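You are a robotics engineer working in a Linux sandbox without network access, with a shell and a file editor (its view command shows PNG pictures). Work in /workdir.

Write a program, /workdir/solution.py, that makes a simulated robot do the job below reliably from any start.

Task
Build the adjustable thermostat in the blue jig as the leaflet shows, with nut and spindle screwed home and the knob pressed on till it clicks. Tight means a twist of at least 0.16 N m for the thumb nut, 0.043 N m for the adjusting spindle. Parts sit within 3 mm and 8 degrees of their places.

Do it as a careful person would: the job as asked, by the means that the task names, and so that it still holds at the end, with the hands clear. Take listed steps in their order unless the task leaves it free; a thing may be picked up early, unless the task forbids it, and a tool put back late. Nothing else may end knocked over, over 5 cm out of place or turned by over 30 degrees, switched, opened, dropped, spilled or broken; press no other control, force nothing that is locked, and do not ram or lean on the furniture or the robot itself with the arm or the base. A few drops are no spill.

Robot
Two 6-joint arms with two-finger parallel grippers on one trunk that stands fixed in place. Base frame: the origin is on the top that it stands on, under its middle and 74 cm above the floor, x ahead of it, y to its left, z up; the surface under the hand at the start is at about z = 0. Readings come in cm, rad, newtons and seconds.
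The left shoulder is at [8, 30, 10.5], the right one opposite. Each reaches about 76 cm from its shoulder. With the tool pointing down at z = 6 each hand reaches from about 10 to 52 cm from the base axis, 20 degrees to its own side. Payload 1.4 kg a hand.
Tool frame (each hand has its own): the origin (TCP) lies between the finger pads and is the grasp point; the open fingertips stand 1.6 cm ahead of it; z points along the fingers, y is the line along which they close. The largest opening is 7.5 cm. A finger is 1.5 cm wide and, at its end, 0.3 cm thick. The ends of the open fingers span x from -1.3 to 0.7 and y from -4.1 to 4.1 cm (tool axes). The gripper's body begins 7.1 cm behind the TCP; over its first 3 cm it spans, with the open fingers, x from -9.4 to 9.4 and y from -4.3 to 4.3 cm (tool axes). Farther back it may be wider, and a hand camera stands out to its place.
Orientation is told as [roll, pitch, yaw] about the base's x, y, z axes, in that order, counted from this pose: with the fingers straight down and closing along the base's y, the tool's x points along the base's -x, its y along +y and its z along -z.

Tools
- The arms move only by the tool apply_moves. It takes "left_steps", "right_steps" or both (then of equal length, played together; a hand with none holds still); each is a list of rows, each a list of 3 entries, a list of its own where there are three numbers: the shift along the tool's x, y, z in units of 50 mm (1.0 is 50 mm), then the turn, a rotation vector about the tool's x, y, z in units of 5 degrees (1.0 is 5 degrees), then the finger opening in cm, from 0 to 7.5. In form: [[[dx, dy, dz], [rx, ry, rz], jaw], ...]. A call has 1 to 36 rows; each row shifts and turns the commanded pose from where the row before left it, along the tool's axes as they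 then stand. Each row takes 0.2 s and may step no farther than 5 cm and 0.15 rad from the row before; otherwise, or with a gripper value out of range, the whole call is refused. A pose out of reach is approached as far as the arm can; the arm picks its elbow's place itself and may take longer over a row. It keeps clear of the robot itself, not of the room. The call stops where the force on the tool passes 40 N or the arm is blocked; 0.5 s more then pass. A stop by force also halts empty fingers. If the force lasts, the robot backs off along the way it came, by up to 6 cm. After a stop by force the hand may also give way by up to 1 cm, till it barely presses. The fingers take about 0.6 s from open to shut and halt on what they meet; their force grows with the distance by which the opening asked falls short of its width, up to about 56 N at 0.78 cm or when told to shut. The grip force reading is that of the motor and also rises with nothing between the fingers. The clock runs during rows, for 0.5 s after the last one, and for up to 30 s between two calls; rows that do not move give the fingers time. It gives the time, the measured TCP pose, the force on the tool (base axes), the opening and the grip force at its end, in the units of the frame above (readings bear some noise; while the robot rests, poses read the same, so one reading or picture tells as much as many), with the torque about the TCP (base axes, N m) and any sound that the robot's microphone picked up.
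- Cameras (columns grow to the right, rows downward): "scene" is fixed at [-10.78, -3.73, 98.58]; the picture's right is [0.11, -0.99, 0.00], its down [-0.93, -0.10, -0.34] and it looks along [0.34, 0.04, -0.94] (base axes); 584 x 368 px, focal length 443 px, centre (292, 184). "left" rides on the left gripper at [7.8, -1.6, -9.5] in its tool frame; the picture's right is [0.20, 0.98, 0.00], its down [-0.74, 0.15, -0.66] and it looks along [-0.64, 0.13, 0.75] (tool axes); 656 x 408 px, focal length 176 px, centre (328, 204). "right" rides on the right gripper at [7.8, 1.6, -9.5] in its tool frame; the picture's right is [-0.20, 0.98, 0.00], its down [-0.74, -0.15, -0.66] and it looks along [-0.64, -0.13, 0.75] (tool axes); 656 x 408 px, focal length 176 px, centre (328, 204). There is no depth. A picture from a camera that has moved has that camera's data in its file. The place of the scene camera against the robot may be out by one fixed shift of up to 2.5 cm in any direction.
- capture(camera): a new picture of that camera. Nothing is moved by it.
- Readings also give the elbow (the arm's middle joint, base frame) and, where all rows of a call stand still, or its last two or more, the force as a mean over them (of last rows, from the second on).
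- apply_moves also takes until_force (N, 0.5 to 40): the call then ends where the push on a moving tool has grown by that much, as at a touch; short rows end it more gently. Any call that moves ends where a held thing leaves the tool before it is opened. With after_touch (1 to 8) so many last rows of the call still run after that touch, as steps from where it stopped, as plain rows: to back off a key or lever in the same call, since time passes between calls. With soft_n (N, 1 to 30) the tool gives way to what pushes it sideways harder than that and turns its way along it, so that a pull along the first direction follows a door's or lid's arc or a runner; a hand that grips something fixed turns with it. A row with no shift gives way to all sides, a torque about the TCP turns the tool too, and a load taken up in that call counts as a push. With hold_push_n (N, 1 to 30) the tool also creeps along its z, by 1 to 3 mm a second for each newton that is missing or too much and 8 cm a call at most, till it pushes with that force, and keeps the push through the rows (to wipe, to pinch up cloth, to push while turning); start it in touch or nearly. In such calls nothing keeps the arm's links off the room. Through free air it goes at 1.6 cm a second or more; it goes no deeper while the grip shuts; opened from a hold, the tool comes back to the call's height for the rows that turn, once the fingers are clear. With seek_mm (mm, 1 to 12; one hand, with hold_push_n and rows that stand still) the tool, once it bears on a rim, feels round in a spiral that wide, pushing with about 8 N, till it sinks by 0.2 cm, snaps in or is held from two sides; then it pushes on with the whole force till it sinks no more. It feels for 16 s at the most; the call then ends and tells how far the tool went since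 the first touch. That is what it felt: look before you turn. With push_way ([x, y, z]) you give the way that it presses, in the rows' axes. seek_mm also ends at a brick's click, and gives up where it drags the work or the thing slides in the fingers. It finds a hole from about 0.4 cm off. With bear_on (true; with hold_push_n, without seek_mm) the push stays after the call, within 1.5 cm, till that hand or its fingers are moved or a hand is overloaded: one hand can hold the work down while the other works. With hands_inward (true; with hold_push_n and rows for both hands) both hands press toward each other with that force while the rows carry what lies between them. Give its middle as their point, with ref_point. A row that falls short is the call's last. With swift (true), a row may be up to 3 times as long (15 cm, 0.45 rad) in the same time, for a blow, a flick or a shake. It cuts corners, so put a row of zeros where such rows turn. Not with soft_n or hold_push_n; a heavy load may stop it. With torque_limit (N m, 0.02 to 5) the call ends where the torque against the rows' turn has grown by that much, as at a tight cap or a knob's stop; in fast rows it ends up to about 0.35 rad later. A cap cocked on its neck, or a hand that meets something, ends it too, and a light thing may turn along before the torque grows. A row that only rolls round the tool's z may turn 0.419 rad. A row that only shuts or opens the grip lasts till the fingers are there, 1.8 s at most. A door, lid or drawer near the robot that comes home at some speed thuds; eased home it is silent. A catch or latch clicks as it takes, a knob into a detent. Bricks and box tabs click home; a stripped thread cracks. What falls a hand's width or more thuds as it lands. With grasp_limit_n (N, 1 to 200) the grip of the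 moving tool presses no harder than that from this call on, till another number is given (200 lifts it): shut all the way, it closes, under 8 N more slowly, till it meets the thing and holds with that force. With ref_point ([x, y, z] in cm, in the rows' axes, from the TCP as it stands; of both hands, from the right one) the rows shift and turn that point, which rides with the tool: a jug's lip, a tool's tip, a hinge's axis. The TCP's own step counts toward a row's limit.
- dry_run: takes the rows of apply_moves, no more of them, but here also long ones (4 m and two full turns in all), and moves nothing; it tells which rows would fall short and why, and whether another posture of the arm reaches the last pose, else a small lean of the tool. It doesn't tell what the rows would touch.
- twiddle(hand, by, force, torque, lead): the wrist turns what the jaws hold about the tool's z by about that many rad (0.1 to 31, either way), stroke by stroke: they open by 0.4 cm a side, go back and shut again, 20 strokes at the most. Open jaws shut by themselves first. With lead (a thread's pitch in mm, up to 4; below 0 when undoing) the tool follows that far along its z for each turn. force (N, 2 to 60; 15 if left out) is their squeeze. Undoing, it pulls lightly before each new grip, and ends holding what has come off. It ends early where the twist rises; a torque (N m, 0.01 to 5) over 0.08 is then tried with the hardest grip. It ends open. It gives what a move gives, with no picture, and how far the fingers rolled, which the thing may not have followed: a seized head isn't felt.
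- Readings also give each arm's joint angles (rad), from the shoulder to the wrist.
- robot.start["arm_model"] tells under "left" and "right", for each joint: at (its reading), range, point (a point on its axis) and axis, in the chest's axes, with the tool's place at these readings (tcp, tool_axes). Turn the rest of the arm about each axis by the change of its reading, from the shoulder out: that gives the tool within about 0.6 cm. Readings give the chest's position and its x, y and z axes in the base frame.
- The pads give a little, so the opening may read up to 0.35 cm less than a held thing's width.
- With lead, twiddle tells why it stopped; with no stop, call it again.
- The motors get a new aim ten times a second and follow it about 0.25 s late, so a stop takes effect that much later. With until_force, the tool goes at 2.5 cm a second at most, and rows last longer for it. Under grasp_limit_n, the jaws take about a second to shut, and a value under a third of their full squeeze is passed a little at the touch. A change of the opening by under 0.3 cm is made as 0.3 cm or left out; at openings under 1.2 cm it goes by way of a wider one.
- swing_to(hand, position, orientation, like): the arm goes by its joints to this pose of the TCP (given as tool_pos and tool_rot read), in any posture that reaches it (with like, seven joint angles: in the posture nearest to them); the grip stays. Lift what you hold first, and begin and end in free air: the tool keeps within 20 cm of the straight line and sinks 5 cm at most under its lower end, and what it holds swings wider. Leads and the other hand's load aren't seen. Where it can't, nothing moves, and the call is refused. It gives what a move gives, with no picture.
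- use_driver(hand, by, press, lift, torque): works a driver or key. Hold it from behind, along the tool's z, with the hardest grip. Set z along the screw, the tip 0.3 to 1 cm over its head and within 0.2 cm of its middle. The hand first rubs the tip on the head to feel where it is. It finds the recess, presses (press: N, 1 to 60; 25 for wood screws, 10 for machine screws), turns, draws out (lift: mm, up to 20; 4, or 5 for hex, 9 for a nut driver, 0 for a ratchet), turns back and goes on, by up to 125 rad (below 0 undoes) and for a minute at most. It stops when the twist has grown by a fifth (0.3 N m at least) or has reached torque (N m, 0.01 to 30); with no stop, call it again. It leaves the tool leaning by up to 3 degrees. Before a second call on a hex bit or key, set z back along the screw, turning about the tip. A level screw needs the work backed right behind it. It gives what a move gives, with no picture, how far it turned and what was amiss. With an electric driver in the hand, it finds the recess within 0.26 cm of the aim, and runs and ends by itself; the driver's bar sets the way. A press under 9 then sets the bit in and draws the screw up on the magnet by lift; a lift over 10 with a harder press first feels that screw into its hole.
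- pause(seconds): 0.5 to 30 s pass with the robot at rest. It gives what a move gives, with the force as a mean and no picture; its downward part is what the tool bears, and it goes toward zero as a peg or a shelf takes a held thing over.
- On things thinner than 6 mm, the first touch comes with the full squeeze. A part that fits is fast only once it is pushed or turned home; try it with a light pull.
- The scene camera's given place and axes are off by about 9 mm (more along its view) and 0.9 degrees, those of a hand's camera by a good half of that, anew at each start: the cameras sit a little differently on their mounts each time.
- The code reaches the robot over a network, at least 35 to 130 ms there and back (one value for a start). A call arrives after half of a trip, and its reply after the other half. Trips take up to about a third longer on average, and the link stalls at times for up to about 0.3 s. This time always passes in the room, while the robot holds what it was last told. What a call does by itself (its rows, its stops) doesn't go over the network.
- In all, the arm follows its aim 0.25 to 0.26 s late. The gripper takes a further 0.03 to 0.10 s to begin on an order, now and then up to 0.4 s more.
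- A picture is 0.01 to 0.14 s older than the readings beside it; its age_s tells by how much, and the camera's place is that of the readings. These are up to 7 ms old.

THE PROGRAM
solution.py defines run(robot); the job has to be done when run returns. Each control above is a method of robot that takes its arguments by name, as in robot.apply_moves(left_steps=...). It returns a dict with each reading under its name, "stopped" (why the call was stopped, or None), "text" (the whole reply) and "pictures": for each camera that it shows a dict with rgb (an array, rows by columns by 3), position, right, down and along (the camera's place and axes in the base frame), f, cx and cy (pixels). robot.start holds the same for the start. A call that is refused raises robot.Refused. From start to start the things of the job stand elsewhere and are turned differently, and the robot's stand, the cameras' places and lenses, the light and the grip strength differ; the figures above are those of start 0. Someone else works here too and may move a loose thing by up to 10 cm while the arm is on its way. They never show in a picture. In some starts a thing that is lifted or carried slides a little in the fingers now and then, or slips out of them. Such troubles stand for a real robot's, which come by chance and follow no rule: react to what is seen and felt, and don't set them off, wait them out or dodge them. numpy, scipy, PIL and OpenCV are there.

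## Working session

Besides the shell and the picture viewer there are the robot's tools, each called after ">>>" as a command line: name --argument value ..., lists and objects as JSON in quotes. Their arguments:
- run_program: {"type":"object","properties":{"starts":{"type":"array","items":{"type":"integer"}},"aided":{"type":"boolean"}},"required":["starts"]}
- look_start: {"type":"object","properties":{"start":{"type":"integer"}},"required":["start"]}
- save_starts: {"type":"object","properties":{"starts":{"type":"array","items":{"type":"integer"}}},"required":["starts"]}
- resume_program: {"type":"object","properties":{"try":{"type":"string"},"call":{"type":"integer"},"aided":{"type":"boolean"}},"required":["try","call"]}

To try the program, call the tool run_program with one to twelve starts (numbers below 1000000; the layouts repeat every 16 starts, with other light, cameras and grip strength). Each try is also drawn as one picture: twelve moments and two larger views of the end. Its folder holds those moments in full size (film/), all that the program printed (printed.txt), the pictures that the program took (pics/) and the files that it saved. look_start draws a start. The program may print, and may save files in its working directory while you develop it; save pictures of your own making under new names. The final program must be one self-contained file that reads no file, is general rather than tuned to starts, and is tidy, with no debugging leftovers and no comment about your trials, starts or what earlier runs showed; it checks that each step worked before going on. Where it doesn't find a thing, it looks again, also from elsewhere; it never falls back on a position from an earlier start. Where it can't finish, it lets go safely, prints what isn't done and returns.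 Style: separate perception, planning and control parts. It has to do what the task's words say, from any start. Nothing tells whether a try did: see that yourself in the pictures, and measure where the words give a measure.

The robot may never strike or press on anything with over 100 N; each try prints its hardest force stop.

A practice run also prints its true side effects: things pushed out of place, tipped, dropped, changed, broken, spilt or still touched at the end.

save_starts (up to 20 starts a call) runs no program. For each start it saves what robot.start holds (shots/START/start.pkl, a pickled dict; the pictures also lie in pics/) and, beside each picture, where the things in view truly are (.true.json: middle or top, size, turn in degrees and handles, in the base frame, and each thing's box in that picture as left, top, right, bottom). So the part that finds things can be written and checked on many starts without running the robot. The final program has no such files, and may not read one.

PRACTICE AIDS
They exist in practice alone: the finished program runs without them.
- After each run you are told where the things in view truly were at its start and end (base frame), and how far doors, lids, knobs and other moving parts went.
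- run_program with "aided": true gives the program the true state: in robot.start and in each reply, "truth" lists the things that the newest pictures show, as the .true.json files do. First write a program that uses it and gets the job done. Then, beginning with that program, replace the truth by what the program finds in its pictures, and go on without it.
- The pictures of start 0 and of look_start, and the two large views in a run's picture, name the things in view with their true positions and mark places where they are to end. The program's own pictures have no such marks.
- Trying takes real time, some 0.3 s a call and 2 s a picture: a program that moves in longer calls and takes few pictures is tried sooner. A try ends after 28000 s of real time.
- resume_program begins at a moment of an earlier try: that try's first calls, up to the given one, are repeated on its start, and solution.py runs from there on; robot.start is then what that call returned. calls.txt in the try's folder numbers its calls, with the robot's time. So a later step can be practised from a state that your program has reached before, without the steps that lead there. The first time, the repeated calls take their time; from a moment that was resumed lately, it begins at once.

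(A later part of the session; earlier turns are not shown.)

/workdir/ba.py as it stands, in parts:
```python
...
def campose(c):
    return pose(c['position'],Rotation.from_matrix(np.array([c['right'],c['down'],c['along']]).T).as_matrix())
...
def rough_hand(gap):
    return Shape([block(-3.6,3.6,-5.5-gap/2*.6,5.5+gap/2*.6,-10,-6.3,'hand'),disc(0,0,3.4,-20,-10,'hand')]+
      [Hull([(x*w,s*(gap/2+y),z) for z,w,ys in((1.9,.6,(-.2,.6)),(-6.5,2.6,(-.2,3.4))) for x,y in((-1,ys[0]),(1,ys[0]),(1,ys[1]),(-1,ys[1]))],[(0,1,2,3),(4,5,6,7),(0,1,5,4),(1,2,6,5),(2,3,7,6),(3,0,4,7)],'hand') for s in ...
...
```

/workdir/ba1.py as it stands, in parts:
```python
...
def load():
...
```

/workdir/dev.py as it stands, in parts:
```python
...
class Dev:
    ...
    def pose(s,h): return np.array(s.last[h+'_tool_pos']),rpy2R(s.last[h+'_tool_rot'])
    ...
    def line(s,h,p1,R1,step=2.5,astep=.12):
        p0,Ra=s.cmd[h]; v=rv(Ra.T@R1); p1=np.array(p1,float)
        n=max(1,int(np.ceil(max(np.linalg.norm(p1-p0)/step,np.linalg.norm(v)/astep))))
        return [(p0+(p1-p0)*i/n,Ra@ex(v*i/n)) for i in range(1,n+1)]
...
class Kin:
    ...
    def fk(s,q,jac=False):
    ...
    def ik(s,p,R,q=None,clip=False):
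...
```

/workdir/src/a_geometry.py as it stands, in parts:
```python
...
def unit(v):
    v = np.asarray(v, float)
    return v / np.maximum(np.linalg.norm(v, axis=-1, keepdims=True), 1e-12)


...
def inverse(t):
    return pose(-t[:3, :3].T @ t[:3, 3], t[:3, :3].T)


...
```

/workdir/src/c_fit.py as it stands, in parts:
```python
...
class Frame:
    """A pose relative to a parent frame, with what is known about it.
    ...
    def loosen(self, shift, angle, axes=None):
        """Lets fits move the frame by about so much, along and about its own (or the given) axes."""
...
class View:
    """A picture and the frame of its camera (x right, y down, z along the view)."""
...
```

View /workdir/v/a.png

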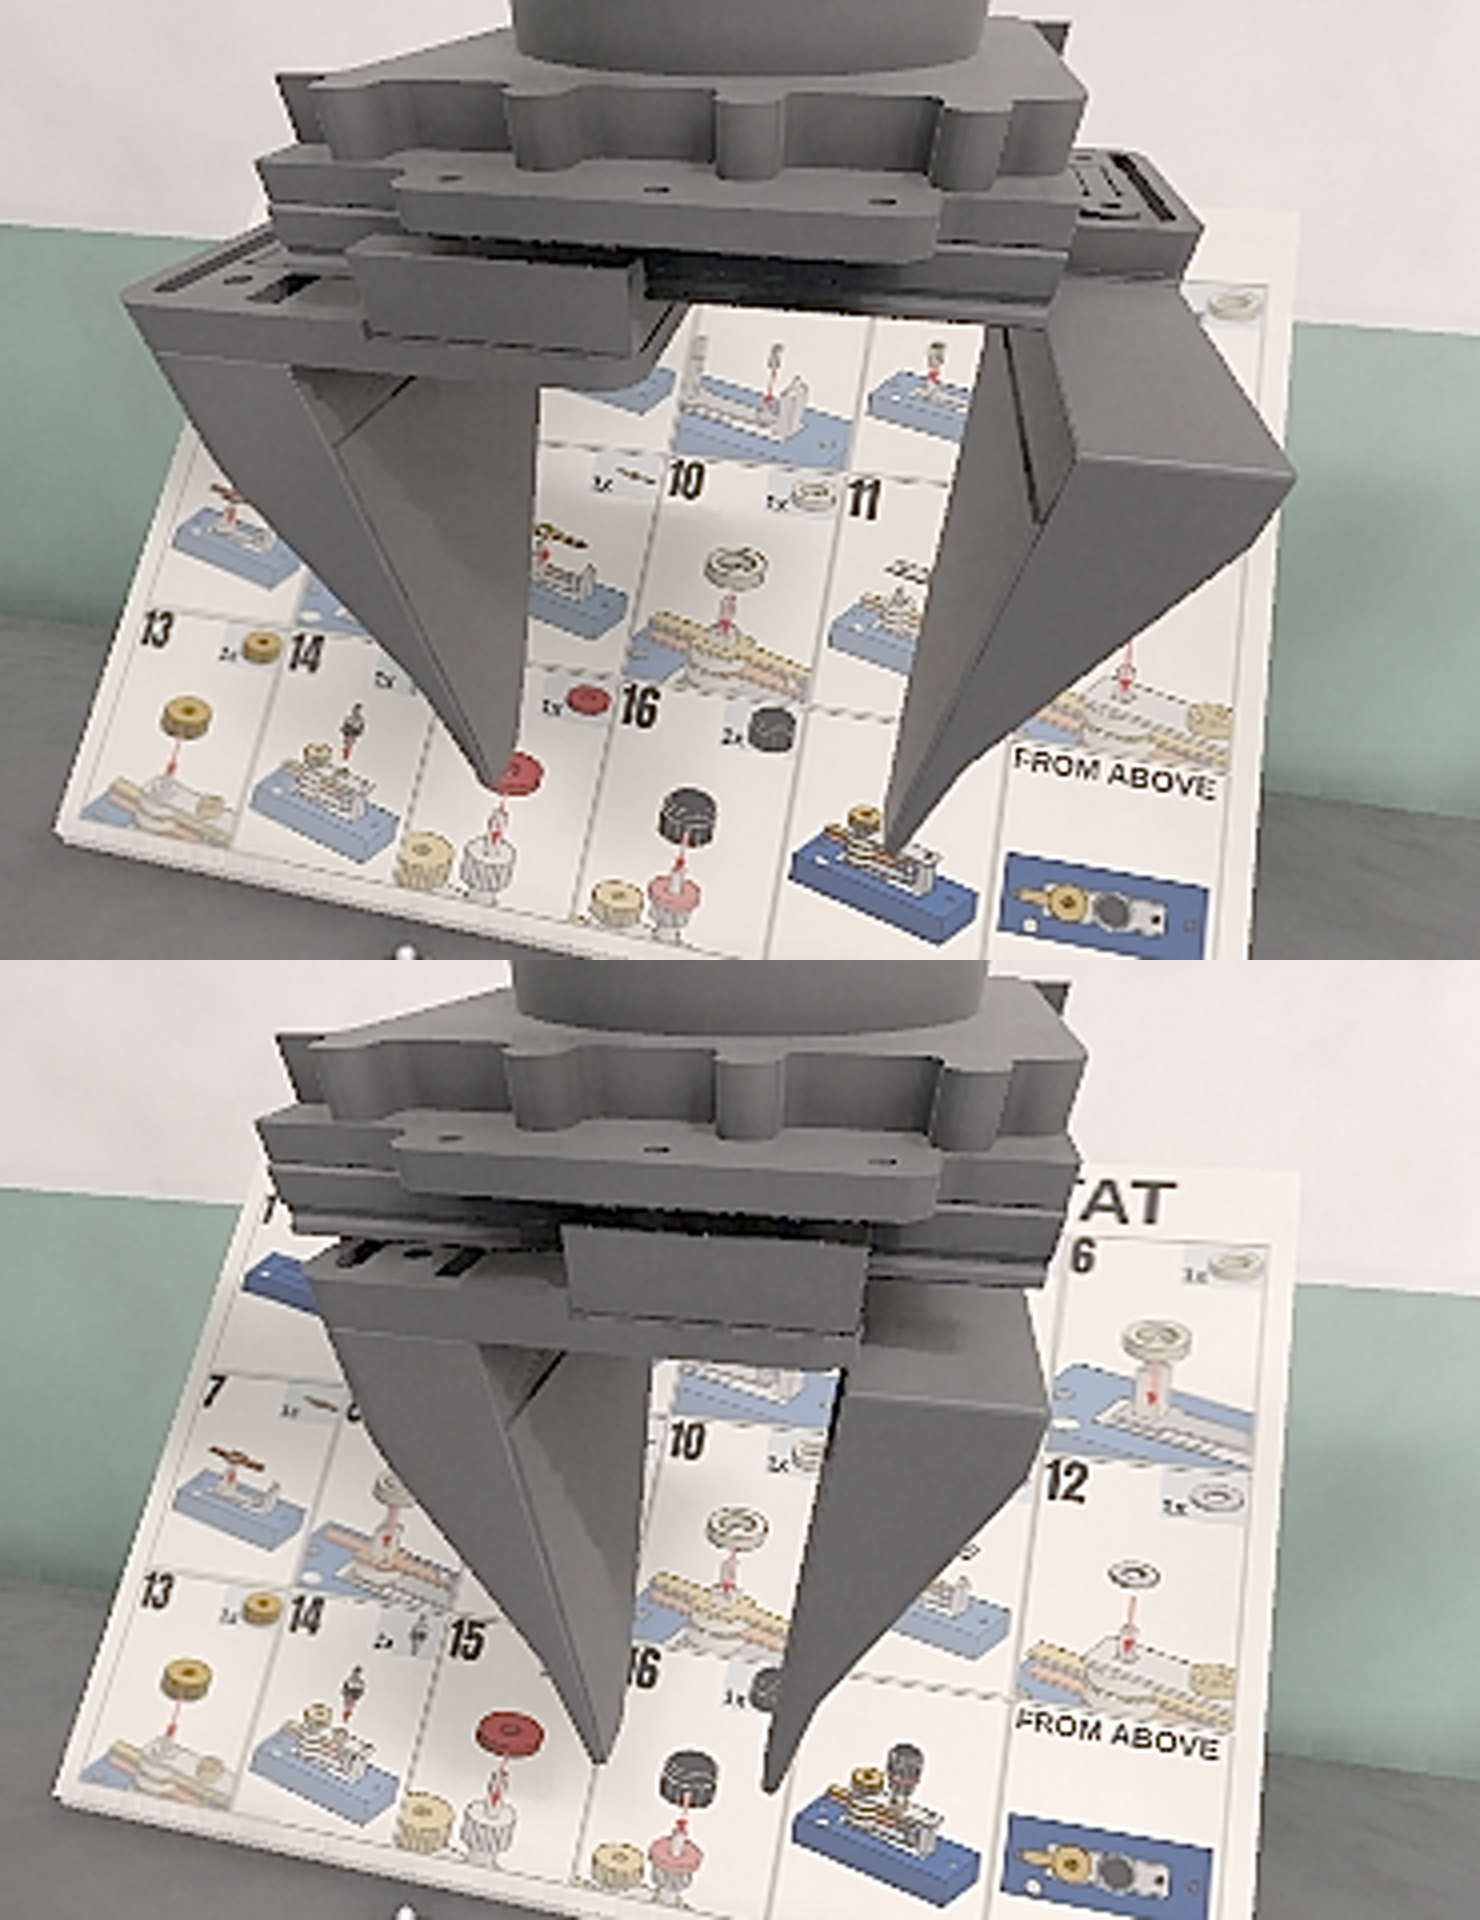

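```bash
cd /workdir; cat > t7.py <<'E'
from dev import *
np.set_printoptions(precision=2,suppress=True,linewidth=170)
L=pickle.load(open('runs/008_start0/log.pkl','rb'))
K=Kin(L['model']['left'])
print('pts',K.pt,'\nax',K.ax,'\nrng',K.rng,'\ntcp',K.p,K.R)
print(L['log'][5]['r']['text'])
E=[];T=[]
for l in L['log']:
    r=l['r']; q=np.array(r['left_joint angles'])[K.J]; qc,_=K.ik(*l['cmd'],q); J=K.fk(q,True)[2].copy(); J[:3]/=100
    T.append(J.T@np.r_[r['left_ft_force'],r['left_wrist_torque']]); E.append(qc-q)
E=np.array(E);T=np.array(T); print(len(E))
im=np.full((600,1800,3),255,'u1')
for j in range(6):
    A=np.c_[E[:,j],np.ones(len(E)),np.linspace(-1,1,len(E))]; x=np.linalg.lstsq(A,T[:,j],rcond=None)[0]; print(j,x,(T[:,j]-A@x).std(),'in mrad',1e3*(T[:,j]-A@x).std()/x[0])
    for a,b,k in zip(E[:,j],T[:,j],range(len(E))):
        cv=(int(j*300+150+a*3000),int(150-b/x[0]*3000))
        import cv2; cv2.circle(im,cv,2,(200,0,0),-1); cv2.circle(im,(int(j*300+k*300/len(E)),int(450-(b/x[0]-a)*6000)),2,(0,0,200),-1)
    cv2.rectangle(im,(j*300,0),(j*300+300,300),(0,0,0));cv2.rectangle(im,(j*300,300),(j*300+300,450),(0,0,0))
cv2.imwrite('v/a.png',im)
E
python3 t7.py; cat solution.py
```

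```text
pts [[ 6.   30.    6.41]
 [ 8.   29.98 10.5 ]
 [19.26 29.87 34.38]
 [44.46 29.64 35.45]
 [48.32 29.6  28.  ]
 [44.33 29.61 24.52]] 
ax [[ 0.    0.   -1.  ]
 [ 0.01  1.    0.  ]
 [ 0.01  1.    0.  ]
 [ 0.01  1.    0.  ]
 [ 1.   -0.01 -0.01]
 [ 0.01  0.01  1.  ]] 
rng [[-2.58  3.02]
 [-1.54  2.06]
 [ 0.03  3.05]
 [-1.54  1.54]
 [ 0.03  3.11]
 [-2.06  2.06]] 
tcp [39.78 29.46 11.47] [[-1.   -0.   -0.01]
 [-0.    1.   -0.01]
 [ 0.01 -0.01 -1.  ]]
time: 40.4
left_tool_pos: [30.99, 10.01, 6.78]
left_tool_rot: [0.004, 0.004, 0.0]
left_ft_force: [-1.1, 0.7, -1.8]
left_wrist_torque: [-0.01, -0.02, 0.03]
left_finger_gap: 7.5
left_grasp_force: 0.1
left_joint angles: [0.599, 0.342, 0.0, 1.651, 1.154, 1.573, 0.597]
left_elbow: [15.0, 23.9, 35.41]
right_tool_pos: [39.8, -29.41, 12.21]
right_tool_rot: [0.014, 0.019, -0.009]
right_ft_force: [0.6, -0.3, 0.5]
right_wrist_torque: [0.0, 0.0, 0.0]
right_finger_gap: 7.5
right_grasp_force: 0.1
right_joint angles: [0.009, 0.45, 0.0, 1.285, 1.426, 1.557, 0.016]
right_elbow: [19.5, -29.9, 34.3]
left joints allow a turn about the tool's z of: [2.793, -1.396]
chest position: [0.02, -0.0, 10.5]
chest axes: [[1.0, 0.0, 0.0], [0.0, 1.0, 0.0], [0.0, 0.0, 1.0]]
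221
0 [14.97  0.01  0.03] 0.15272459181930112 in mrad 10.202456203466495
1 [ 0.82  0.13 -0.01] 0.20843441896937334 in mrad 253.75961230135522
2 [-39.66  -0.04  -0.13] 0.37422835544830935 in mrad -9.435152818825566
3 [-0.2   0.06 -0.02] 0.26579730667431417 in mrad -1304.0955467212998
4 [-4.36  0.   -0.01] 0.08325056577731797 in mrad -19.092337046616503
5 [-0.59 -0.01  0.  ] 0.04228298545507719 in mrad -71.257031312346
import sys; sys.path.insert(0,'/workdir')
from dev import *
np.set_printoptions(precision=1,suppress=True,linewidth=200)
def run(robot):
    D=Dev(robot); K={h:Kin(robot.start['arm_model'][h]) for h in ('left','right')}
    h='left'; k=K[h]
    rq=lambda: k.ik(*D.pose(h),np.array(D.last[h+'_joint angles'])[k.J])[0]
    D.goto(h,[31,10,7],[0,0,0],jaw=7.5)
    q0=k.ik(*D.cmd[h])[0]; band=np.array([8,26,18,18,17,17])*1e-3
    sg=np.array([1,1,-1,1,1,1])
    def dith(q0,amps,hold=2,s=1):
        D.path(h,[k.fk(q0+a*band*sg*s*(-1)**i) for i,a in enumerate(amps) for _ in range(hold)]+[k.fk(q0)])
    A=np.linspace(1.5,.5,17)
    for dec in (2,9):
        D.dec=dec
        for t in range(8):
            dith(q0,A); print('dec',dec,(rq()-q0)*1000,(D.pose(h)[0]-k.fk(q0)[0])*10,D.last['left_ft_force'],D.last['left_wrist_torque'])
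    for t in range(4):
        D.last=robot.pause(seconds=1); dith(q0,A); print('pause',(rq()-q0)*1000,(D.pose(h)[0]-k.fk(q0)[0])*10)
    for t in range(4):
        for i in range(10): D.path(h,[k.fk(q0)])
        dith(q0,A); print('still',(rq()-q0)*1000,(D.pose(h)[0]-k.fk(q0)[0])*10)
    for hold in (1,3):
      for j in range(6):
        dith(q0,A); out=[]
        for a in (.8,1,1.2,1.4,1.6,2):
          for s in (1,-1):
            q=rq(); qc=q0.copy(); qc[j]+=s*a*band[j]; D.path(h,[k.fk(qc)]*hold+[k.fk(q0)]); d=rq()-q; out.append(d[j]*1000); d[j]=0
        print('pulse',hold,j,np.array(out),'other',d*1000)
    D.save()
```

View /workdir/v/a.png

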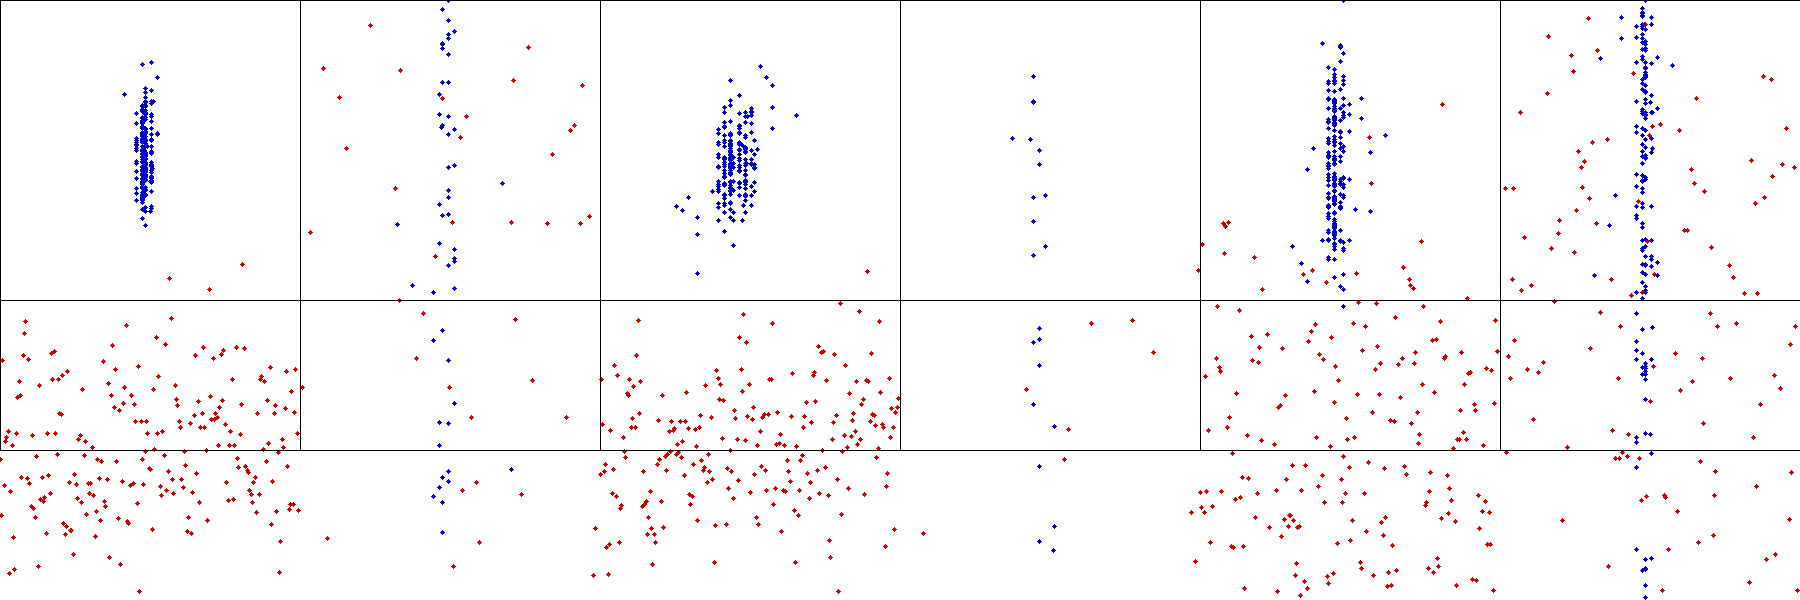

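```bash
cd /workdir; cat runs/008_start0/printed.txt | head -60; sed -i "s/008_start0/005_start0/; s/^print('pts.*//; s/^print(L\['log.*//; s/    r=l\['r'\]; q=/    if l['h']!='left': continue\n    r=l['r']; q=/" t7.py; python3 t7.py
```

```text
dec 2 [-0.5  5.4  1.7 -0.1  1.3 -0.5] [-0.3  0.7 -2. ] [1.4, -0.6, 0.3] [0.03, 0.04, 0.03]
dec 2 [-1.   3.8  2.5 -0.1  1.9 -1. ] [-0.3  1.  -1.7] [-0.2, -0.8, 0.0] [0.0, 0.02, 0.0]
dec 2 [-1.3  5.3  1.2 -1.   1.1 -1.3] [ 0.1  0.7 -1.9] [-0.1, 0.2, -0.6] [0.02, -0.01, 0.05]
dec 2 [ 0.9  5.7 -0.8  1.5  0.5  0.9] [-0.4 -0.  -1.5] [0.0, 0.1, 0.2] [-0.04, 0.05, -0.02]
dec 2 [ 0.4  6.1  1.3 -1.9  1.1  0.4] [-0.1  0.1 -2.2] [-1.1, 0.7, -1.8] [-0.01, -0.02, 0.03]
dec 2 [-2.2  2.3  4.9 -1.1  1.9 -0.2] [-0.4  1.5 -1.8] [-1.7, 0.9, -1.8] [-0.01, 0.01, 0.03]
dec 2 [-0.9  3.6  0.4 -0.   2.2 -0.9] [ 0.2  0.7 -1.2] [-0.6, 1.7, -1.0] [0.01, -0.03, 0.0]
dec 2 [-1.   2.5  5.  -5.3  3.3  1. ] [ 0.3  0.8 -2.1] [-0.1, 0.4, -0.1] [0.02, -0.03, 0.01]
dec 9 [-1.   7.9 -1.7 -1.5  1.6 -1. ] [ 0.8  0.2 -2.1] [-0.3, 0.2, -0.6] [0.03, -0.02, -0.01]
dec 9 [-0.6  5.2  6.  -4.2  1.3  0.4] [-0.5  0.8 -3. ] [0.3, 0.6, -1.0] [0.02, 0.03, 0.0]
dec 9 [-0.7  6.   3.6 -3.3  0.5  0.3] [-0.2  0.5 -2.7] [1.5, 0.0, 0.7] [0.01, 0.0, -0.01]
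dec 9 [-1.4  5.5 -0.5  1.4  0.5 -1.4] [ 0.   0.7 -1.5] [-1.1, 0.4, 0.2] [-0.03, -0.02, 0.04]
dec 9 [0.2 6.4 0.3 1.4 3.  0.2] [-0.3  0.7 -2. ] [1.5, -1.6, -0.4] [-0.01, 0.03, -0.01]
dec 9 [-0.9  6.8 -2.9  2.2  1.9 -0.9] [ 0.4  0.5 -1.4] [-1.3, 0.2, -1.2] [-0.01, -0.04, 0.03]
dec 9 [-0.1  5.7  1.5  0.1  3.5  3.9] [-0.2  0.7 -2.1] [-1.3, 0.5, -0.6] [-0.04, -0.05, -0.01]
dec 9 [-0.6  2.3  3.3 -0.   4.7  1.4] [-0.3  1.3 -1.5] [-0.8, 0.8, -0.7] [-0.02, -0.03, 0.02]
pause [-0.6  3.2  3.8  1.   3.  -0.6] [-0.8  1.4 -1.8]
pause [-1.7  2.1  4.9  1.1  3.   0.3] [-0.8  1.8 -1.7]
pause [-0.7 -2.1 10.3  1.1  4.6  1.3] [-2.   2.5 -1.6]
pause [0.4 3.8 3.8 3.3 3.5 2.4] [-1.4  1.4 -1.9]
still [1.8 1.5 0.8 4.4 6.3 3.9] [-0.9  1.  -0.6]
still [ 2.8 -2.3 10.8  1.2  1.8  2.7] [-3.1  1.3 -1.6]
still [3.  0.4 6.5 4.  3.5 3. ] [-2.6  1.2 -1.4]
still [0.  0.8 4.7 2.  5.7 3. ] [-1.   1.7 -1.3]
pulse 1 0 [-0.2 -1.2  0.6  0.   2.1 -3.   1.8  0.2  1.  -0.5 -0.6 -0.2] other [ 0.  -0.2 -0.1  0.3 -0.   1.8]
pulse 1 1 [ -0.4  -0.6   1.1  -1.1   1.1  -1.7   3.8  -3.    7.  -14.4  15.9 -29.4] other [ 0.1  0.   0.2 -1.5 -0.8  0.1]
pulse 1 2 [ -2.   -6.8   0.7  -0.4   5.2   0.4   2.6 -11.1   7.2  -4.5  20.  -23.6] other [-0.1  0.3  0.   1.1 -0.6 -0. ]
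pulse 1 3 [  3.   -0.8   5.7  -5.    5.8  -6.2   7.4 -12.   11.9  -8.7  12.5 -16.9] other [-1.1  1.  -1.3  0.  -0.4  1. ]
pulse 1 4 [ -0.5   0.    0.   -1.9   1.9  -3.6   4.7  -4.7   6.4  -9.2   9.2 -11.1] other [-1.5  3.  -4.2  3.3  0.  -0.6]
pulse 1 5 [ -0.4   0.    0.4   0.8   0.   -4.2   5.4  -3.4   4.8  -7.6  11.9 -13.1] other [ 0.9  0.4 -0.5  0.6  0.9  0. ]
pulse 3 0 [-0.2 -1.5  2.6 -0.6 -0.4 -0.5  0.5 -0.8  2.7 -3.1  7.9 -9.1] other [ 0.  -0.5  1.  -0.6 -0.   0.9]
pulse 3 1 [  0.6  -1.1   5.5  -9.4  16.3 -23.9  32.  -40.1  46.6 -45.3  44.6 -43.6] other [ 2.2  0.  -2.  -1.3  0.6  0.5]
pulse 3 2 [ -0.   -7.3  21.5 -10.8  14.3 -17.1  11.7 -22.1  23.1 -26.1  29.6 -29.3] other [-1.5  1.   0.  -0.5  0.3  0.7]
pulse 3 3 [ 10.2  -7.9   5.6 -11.4  12.2 -14.   15.6 -11.5  15.4 -21.8  22.9 -26.1] other [ 1.  -1.4  2.3  0.   0.3  0.1]
pulse 3 4 [  1.1  -6.4  13.  -11.4  12.5 -17.   16.7 -18.3  19.4 -22.5  25.2 -25.2] other [ 0.1 -0.4  0.4 -0.4  0.  -0. ]
pulse 3 5 [  1.3  -0.3   6.9  -9.9  11.8 -14.5  15.1 -21.9  26.4 -25.2  26.6 -26.7] other [ 0.3 -0.9  2.4 -2.2 -0.5  0. ]
73
0 [-36.23  -0.02  -0.03] 0.45954074728355065 in mrad -12.683304113630738
1 [ 9.71  0.01 -0.07] 0.3999538215472604 in mrad 41.17020578918401
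2 [-73.23   0.39  -0.  ] 0.5009024426669559 in mrad -6.839900584460264
3 [17.23  0.06 -0.13] 0.7070108550828349 in mrad 41.039911140957585
4 [ 2.21 -0.02  0.02] 0.15655702816804942 in mrad 70.83456369089791
5 [-1.78  0.02 -0.06] 0.11729868996248491 in mrad -65.87751851626608
```

```bash
cd /workdir; cat > t8.py <<'E'
import json,glob,numpy as np,cv2
print(open(glob.glob('shots/0/pics/*scene*.true.json')[0]).read()[:500])
for k in range(16):
    T={}
    for f in glob.glob(f'shots/{k}/pics/*.true.json'):
        d=json.load(open(f)); d=d if isinstance(d,list) else d.get('things',d.get('truth'))
        for t in d:
            p=t.get('middle',t.get('top')); T[(t['name'],tuple(p))]=t
    s=''
    for (n,p),t in sorted(T.items()):
        n=n.replace('ceramic ','').replace('thermostat','th').replace('adjusting ','').replace(' contact blade','').replace('steel ','').replace(' strip','')
        if n in('brass','copper'): continue
        s+=f"{n.split()[-1][:7]}({p[0]:.0f},{p[1]:.0f}"+(f",z{p[2]}" if any(x in n for x in('spacer','washer','pin','tube')) else '')+(f",{t.get('turn',0)}" if 'bracket' in n else '')+') '
    print(k,s)
E
python3 t8.py
```

```text
{"time_s": 0.0, "things": [{"name": "thermostat bracket", "centre": [39.5, 21.9, 2.1], "size": [7.4, 2.2, 4.2], "yaw": 18.0, "tilt": 0, "foot_top_z": [0.0, 4.2], "box": [197, 94, 211, 127]}, {"name": "bimetal strip", "centre": [25.4, 30.6, 1.8], "size": [5.5, 1.8, 0.7], "yaw": -95.0, "tilt": 0, "foot_top_z": [1.4, 2.1], "box": [144, 155, 169, 164]}, {"name": "ceramic push pin", "centre": [41.7, 2.5, 0.7], "size": [0.4, 0.4, 1.3], "yaw": 40.0, "tilt": 0, "foot_top_z": [0.0, 1.3]}, {"name": "ceramTraceback (most recent call last):
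  File "/workdir/t8.py", line 8, in <module>
    p=t.get('middle',t.get('top')); T[(t['name'],tuple(p))]=t
                                                 ~~~~~^^^
TypeError: 'NoneType' object is not iterable
```

```bash
cd /workdir; sed -i "s/t.get('middle',t.get('top'))/t['centre']/; s/t.get('turn',0)/int(t['yaw'])/; s/^print(open.*//; s/if 'bracket' in n/if 'bracket' in n or 'spindle' in n or 'tube' in n/" t8.py; python3 t8.py
```

```text
0 spindle(38,6,z0.9,70) bimetal(25,31) knob(15,-11) pin(42,2,z0.7) spacer(26,-13,z2.7) spacer(26,-9,z2.7) spacer(31,-9,z1.9) ring(30,-13) bridge(40,32) th(38,-37) th(38,-31) bracket(40,22,18) nut(31,19) washer(34,-6,z1.7) 
1 spindle(33,-33,z0.9,58) bimetal(26,21) knob(42,-32) pin(38,-8,z0.7) spacer(26,-23,z2.7) spacer(26,-19,z2.7) spacer(30,-19,z1.9) ring(30,-23) tube(36,18,z1.5,12) bridge(39,21) th(38,-41) bracket(16,1,-23) nut(43,5) washer(36,-17,z1.7) 
2 spindle(37,-16,z0.9,143) bimetal(20,26) knob(31,4) pin(37,18,z0.7) spacer(20,-14,z2.7) spacer(20,-10,z2.7) spacer(28,-14,z1.9) ring(25,-18) tube(24,16,z1.0,-2) bridge(34,25) th(33,-42) th(33,-36) bracket(12,0,0) washer(24,-11,z1.7) 
3 spindle(32,15,z0.9,85) bimetal(21,26) knob(9,13) spacer(20,-18,z2.7) spacer(20,-10,z2.7) spacer(27,-14,z1.9) ring(25,-18) bridge(34,26) th(26,-36) th(33,-42) th(33,-36) bracket(42,-24,-58) nut(14,-24) washer(25,-10,z2.5) 
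4 spindle(32,17,z0.9,108) bimetal(20,31) knob(39,-21) spacer(20,-13,z2.7) spacer(20,-5,z2.7) spacer(28,-8,z1.9) ring(25,-13) tube(28,-19,z1.0,158) bridge(34,31) th(33,-37) th(33,-31) bracket(10,12,90) nut(31,4) washer(25,-5,z2.5) 
5 spindle(39,10,z0.9,-35) bimetal(25,21) knob(35,-4) spacer(26,-15,z2.7) spacer(28,-19,z1.9) spacer(35,-23,z1.9) ring(30,-23) bridge(38,21) th(31,-41) th(38,-47) th(38,-41) bracket(44,-4,-86) nut(23,10) washer(34,-19,z1.7) 
6 spindle(19,11,z0.9,-52) bimetal(25,21) knob(33,-6) spacer(26,-19,z2.7) spacer(30,-18,z1.9) spacer(34,-23,z1.9) ring(30,-23) bridge(39,22) th(31,-41) th(38,-47) th(38,-41) bracket(42,-9,-61) nut(45,-1) washer(34,-18,z1.7) 
7 spindle(16,-24,z0.9,51) bimetal(20,20) knob(20,-32) pin(37,1,z0.7) spacer(20,-15,z2.7) spacer(24,-19,z1.9) spacer(29,-22,z1.9) ring(25,-23) tube(34,14,z1.0,-137) bridge(34,22) th(33,-41) bracket(12,6,-4) nut(41,-20) washer(31,-17,z1.7) 
8 spindle(29,11,z0.9,179) bimetal(19,26) knob(36,3) spacer(20,-18,z2.7) spacer(20,-14,z2.7) spacer(26,-14,z1.9) ring(25,-18) bridge(34,25) th(26,-42) th(26,-36) th(33,-42) th(33,-36) bracket(37,-8,107) nut(11,14) 
9 spindle(37,6,z0.9,-153) bimetal(19,36) knob(9,0) spacer(20,0,z2.7) spacer(21,-8,z2.7) spacer(23,-4,z1.9) ring(25,-8) tube(39,-12,z1.0,-129) bridge(34,36) th(33,-32) bracket(2,10,148) leaflet(52,25) nut(31,-18) washer(27,-3,z1.7) 
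10 spindle(46,5,z0.9,-80) bimetal(25,21) knob(36,-8) spacer(26,-19,z2.7) spacer(26,-15,z2.7) spacer(35,-19,z1.9) ring(30,-23) tube(46,-11,z1.0,134) bridge(38,22) th(31,-41) th(38,-41) bracket(19,-8,37) nut(35,13) washer(31,-16,z1.7) 
11 spindle(42,3,z0.9,46) bimetal(24,16) knob(35,-1) spacer(26,-28,z2.7) spacer(26,-24,z2.7) spacer(35,-22,z1.9) ring(30,-28) tube(31,-16,z1.0,-103) bridge(39,16) th(25,-46) th(31,-46) th(38,-46) bracket(36,-8,36) nut(41,-23) washer(29,-22,z1.7) 
12 spindle(14,-6,z0.9,155) bimetal(19,24) knob(34,-25) spacer(20,-14,z2.7) spacer(24,-14,z1.9) spacer(31,-14,z1.9) ring(25,-18) tube(40,16,z1.0,-71) bridge(33,26) th(26,-36) th(33,-42) th(33,-36) bracket(14,14,-22) nut(35,-2) 
13 spindle(16,8,z0.9,73) bimetal(20,26) knob(9,-13) pin(35,12,z0.7) spacer(20,-18,z2.7) spacer(25,-13,z1.9) spacer(30,-13,z1.9) ring(25,-18) tube(37,-21,z1.0,-70) bridge(34,26) th(33,-36) bracket(10,-5,-2) nut(32,-28) washer(25,-10,z2.5) 
14 spindle(42,-20,z0.9,5) bimetal(24,20) knob(32,3) pin(27,-36,z0.7) spacer(26,-15,z2.7) spacer(31,-18,z1.9) spacer(35,-21,z1.9) ring(30,-23) bridge(38,21) th(31,-41) th(38,-41) bracket(39,-5,77) nut(17,-14) washer(36,-15,z1.7) 
15 bimetal(20,11) knob(42,-15) spacer(20,-33,z2.7) spacer(25,-28,z1.9) spacer(31,-32,z1.9) ring(25,-33) tube(29,-21,z1.0,-144) bridge(34,11) th(26,-51) th(33,-57) th(33,-51) bracket(9,-15,-143) leaflet(56,-9) nut(26,-42) 
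```

```bash
cd /workdir; ls runs/006_start0/pics | wc -l; head -c 600 runs/006_start0/printed.txt; cat > t9.py <<'E'
from ba1 import *
from dev import *
import glob
B,V,D,cams=load()
for b in B: b.fix()
L=pickle.load(open('runs/005_start0/log.pkl','rb')); K=Kin(L['model']['left'])
x,m=pickle.load(open('am_left.pkl','rb'))
np.set_printoptions(precision=1,suppress=True,linewidth=160)
corr=None;Q=[];T=[]
for f in sorted(glob.glob('runs/006_start0/pics/*left.png'))[1:]:
    c=json.load(open(f[:-3]+'json')); c['rgb']=cv2.imread(f)[:,:,::-1]; C=campose(c)
    cam=Frame(C if corr is None else C@corr).loosen(1,.06); v=View(c,cam); hand=Frame(inverse(m),cam,rough_hand(7.5))
    fit([(v,[b for b in B if b.name!='bracket'])],(30,20,12,8,6,3,2,1.5,1.3) if corr is None else (6,3,2,1.5,1.3),[hand]); corr=inverse(C)@cam.local
    H=C@inverse(m); q=K.ik(H[:3,3],H[:3,:3])[0]; H=cam.local@inverse(m@pose(x[6:9],x[9:12])); t=K.ik(H[:3,3],H[:3,:3],q)[0]
    Q.append(q);T.append(t)
Q=np.array(Q)*1e3;T=np.array(T)*1e3; pickle.dump((Q,T),open('t9.pkl','wb'))
im=np.full((1200,1500,3),255,'u1')
for j in range(6):
    for A,col in((Q[:,j]-np.median(Q[:,j]),(200,0,0)),(3*(T[:,j]-Q[:,j]-np.median(T[:,j]-Q[:,j])),(0,0,200))):
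        cv2.polylines(im,[np.c_[np.arange(len(A))*1500/len(A),j*200+100-A*3].astype('i4')],False,col,1,cv2.LINE_AA)
    for k in(-45,0,45): cv2.line(im,(0,j*200+100+k),(1500,j*200+100+k),(220,220,220))
cv2.imwrite('v/a.png',im)
E
python3 t9.py
```

```text
70
stairs
0.0 [ -0.2   1.6 -11.    5.5  -9.4  -5.2]
0.4 [ -0.4   2.4 -12.1   6.9  -4.1  -2.4]
0.8 [0.9 3.2 0.2 6.9 6.2 3.9]
1.2 [ 4.6  8.7  7.2  7.7 12.8 13.6]
1.6 [ 3.7 15.5 15.6 13.1 14.1 17.5]
2.0 [ 7.3 28.2 15.6 26.4 22.2 25.8]
1.7 [ 7.5 27.3 17.6 25.3 22.1 28. ]
1.4 [ 7.3 27.7 16.6 25.3 21.3 27.7]
1.1 [ 5.  27.5 16.7 24.2 19.7 27.4]
0.8 [ 4.9 25.3 18.6 18.9 18.8 26.4]
0.5 [ 4.  26.1 14.2 19.  18.1 17.6]
0.2 [ 2.6 27.3 11.5 12.8 12.6 14.2]
-0.1 [ 2.  18.2 14.5  6.3 10.5 12.8]
-0.4 [ 0.7 15.1 10.  -0.6  3.8  4.6]
-0.7 [ 0.2  7.   7.5 -5.3 -2.6 -1.8]
-1.0 [ -0.4   1.6  -0.9 -13.2  -6.1  -7.4]
-
```

View /workdir/v/a.png

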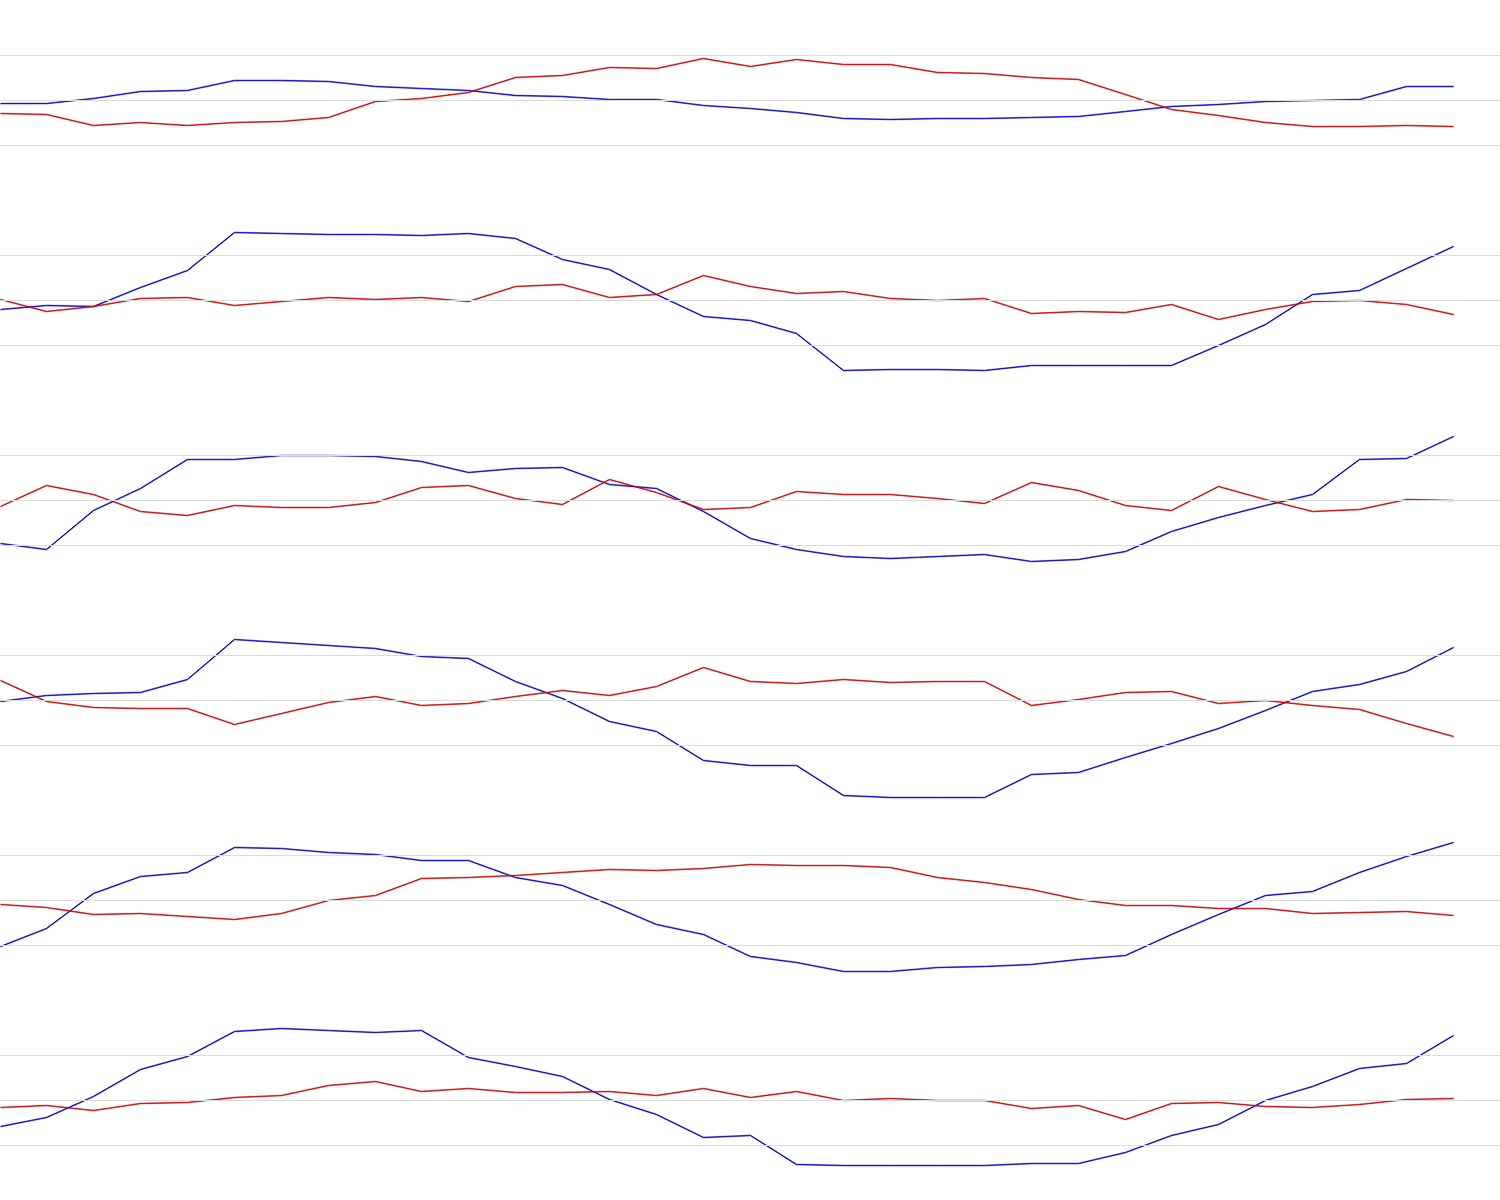

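```bash
cd /workdir; cat > t10.py <<'E'
from ba import *
x,m=pickle.load(open('am_left.pkl','rb'))
C=m@pose([-.36,-.11,-.15],[.0128,-.0034,.0048])
np.set_printoptions(precision=2,suppress=True)
def ray(p):
    u=655-(150+(p[0]+.5)/4-.5); v=407-(20+(p[1]+.5)/4-.5)
    return unit(C[:3,:3]@[(u-327.5)/176.2,(v-203.5)/176.2,1])
def tri(a,b,s):
    o=[C[:3,3]-[0,s*3.75,0],C[:3,3]-[0,s*1.5,0]]; d=[ray(a),ray(b)]
    A=sum(np.eye(3)-np.outer(k,k) for k in d); r=sum((np.eye(3)-np.outer(k,k))@p for k,p in zip(d,o)); P=np.linalg.solve(A,r)
    t=-o[0][1]/d[0][1]
    return P,o[0]+t*d[0]
for n,a,b in[('tip',(893,850),(770,833)),('oknee',(1297,475),(1050,453)),('iknee',(1077,457),(835,435)),('oknee2',(1255,540),(1025,515)),('okink',(958,778),(818,745)),('oroot',(1178,283),(1025,330)),('fartop',(985,325),(0,0)),('farkink',(893,790),(0,0)),('iroot',(1045,330),(0,0))]: print(n,*tri(a,b,-1))
for n,a,b in[('tip',(492,788),(600,803)),('farkink',(518,735),(622,757)),('fartop',(540,390),(652,402)),('itop',(292,367),(480,385)),('otop',(160,355),(333,370)),('oknee',(222,480),(392,495)),('corner',(122,298),(303,320)),('okink',(405,672),(535,690))]: print(n,*tri(a,b,1))
print(C)
E
python3 t10.py; python3 - <<'E'
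import pickle,cv2,numpy as np
S=pickle.load(open('/workdir/runs/005_start0/log.pkl','rb'))['shots']
ims=[]
for i,box in((56,(0,290,220,408)),(12,(180,220,400,338))):
    im=S[i]['pic']['rgb'][box[1]:box[3],box[0]:box[2]][::-1,::-1,::-1].astype('f')
    ims.append(cv2.resize((255*(im/255)**.6).astype('u1'),None,fx=5,fy=5,interpolation=cv2.INTER_CUBIC))
im=S[56]['pic']['rgb'][::-1,::-1,::-1][90:250,436:656].astype('f'); ims=[cv2.resize((255*(im/255)**.6).astype('u1'),None,fx=5,fy=5,interpolation=cv2.INTER_CUBIC)]
cv2.imwrite('/workdir/v/a.png',np.vstack(ims))
E
```

```text
tip [ 0.7  -0.19  1.53] [1.41 0.   0.37]
oknee [ 0.69 -2.52 -6.1 ] [ 5.    0.   -8.21]
iknee [ 1.11 -0.4  -6.28] [ 2.41  0.   -6.92]
oknee2 [ 0.78 -2.48 -5.44] [ 5.02  0.   -7.93]
okink [ 0.51 -0.78 -0.77] [ 2.88  0.   -3.51]
oroot [-4.92 -2.82 -5.66] [ 2.9   0.   -8.22]
fartop [ 6.15  1.4  -9.27] [-4.11  0.   -5.58]
farkink [ 6.91  1.22 -9.17] [-0.03  0.    0.65]
iroot [ 6.23  1.3  -9.29] [-0.06  0.   -6.94]
tip [0.57 0.19 1.83] [0.83 0.   1.48]
farkink [-0.48 -0.    1.48] [-0.53  0.    1.46]
fartop [-5.13  0.26 -3.51] [-4.57  0.   -3.79]
itop [ 0.75  0.46 -6.27] [ 1.26 -0.   -6.52]
otop [ 0.56  2.34 -6.19] [ 2.67  0.   -7.17]
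oknee [ 1.32  1.61 -5.12] [ 2.76  0.   -6.08]
corner [ 0.51  2.5  -6.72] [ 2.72  0.   -7.62]
okink [ 0.78  0.79 -1.49] [ 1.64  0.   -2.45]
[[ 0.2  -0.75 -0.63  7.9 ]
 [ 0.98  0.15  0.13 -2.06]
 [-0.   -0.65  0.76 -9.62]
 [ 0.    0.    0.    1.  ]]
```

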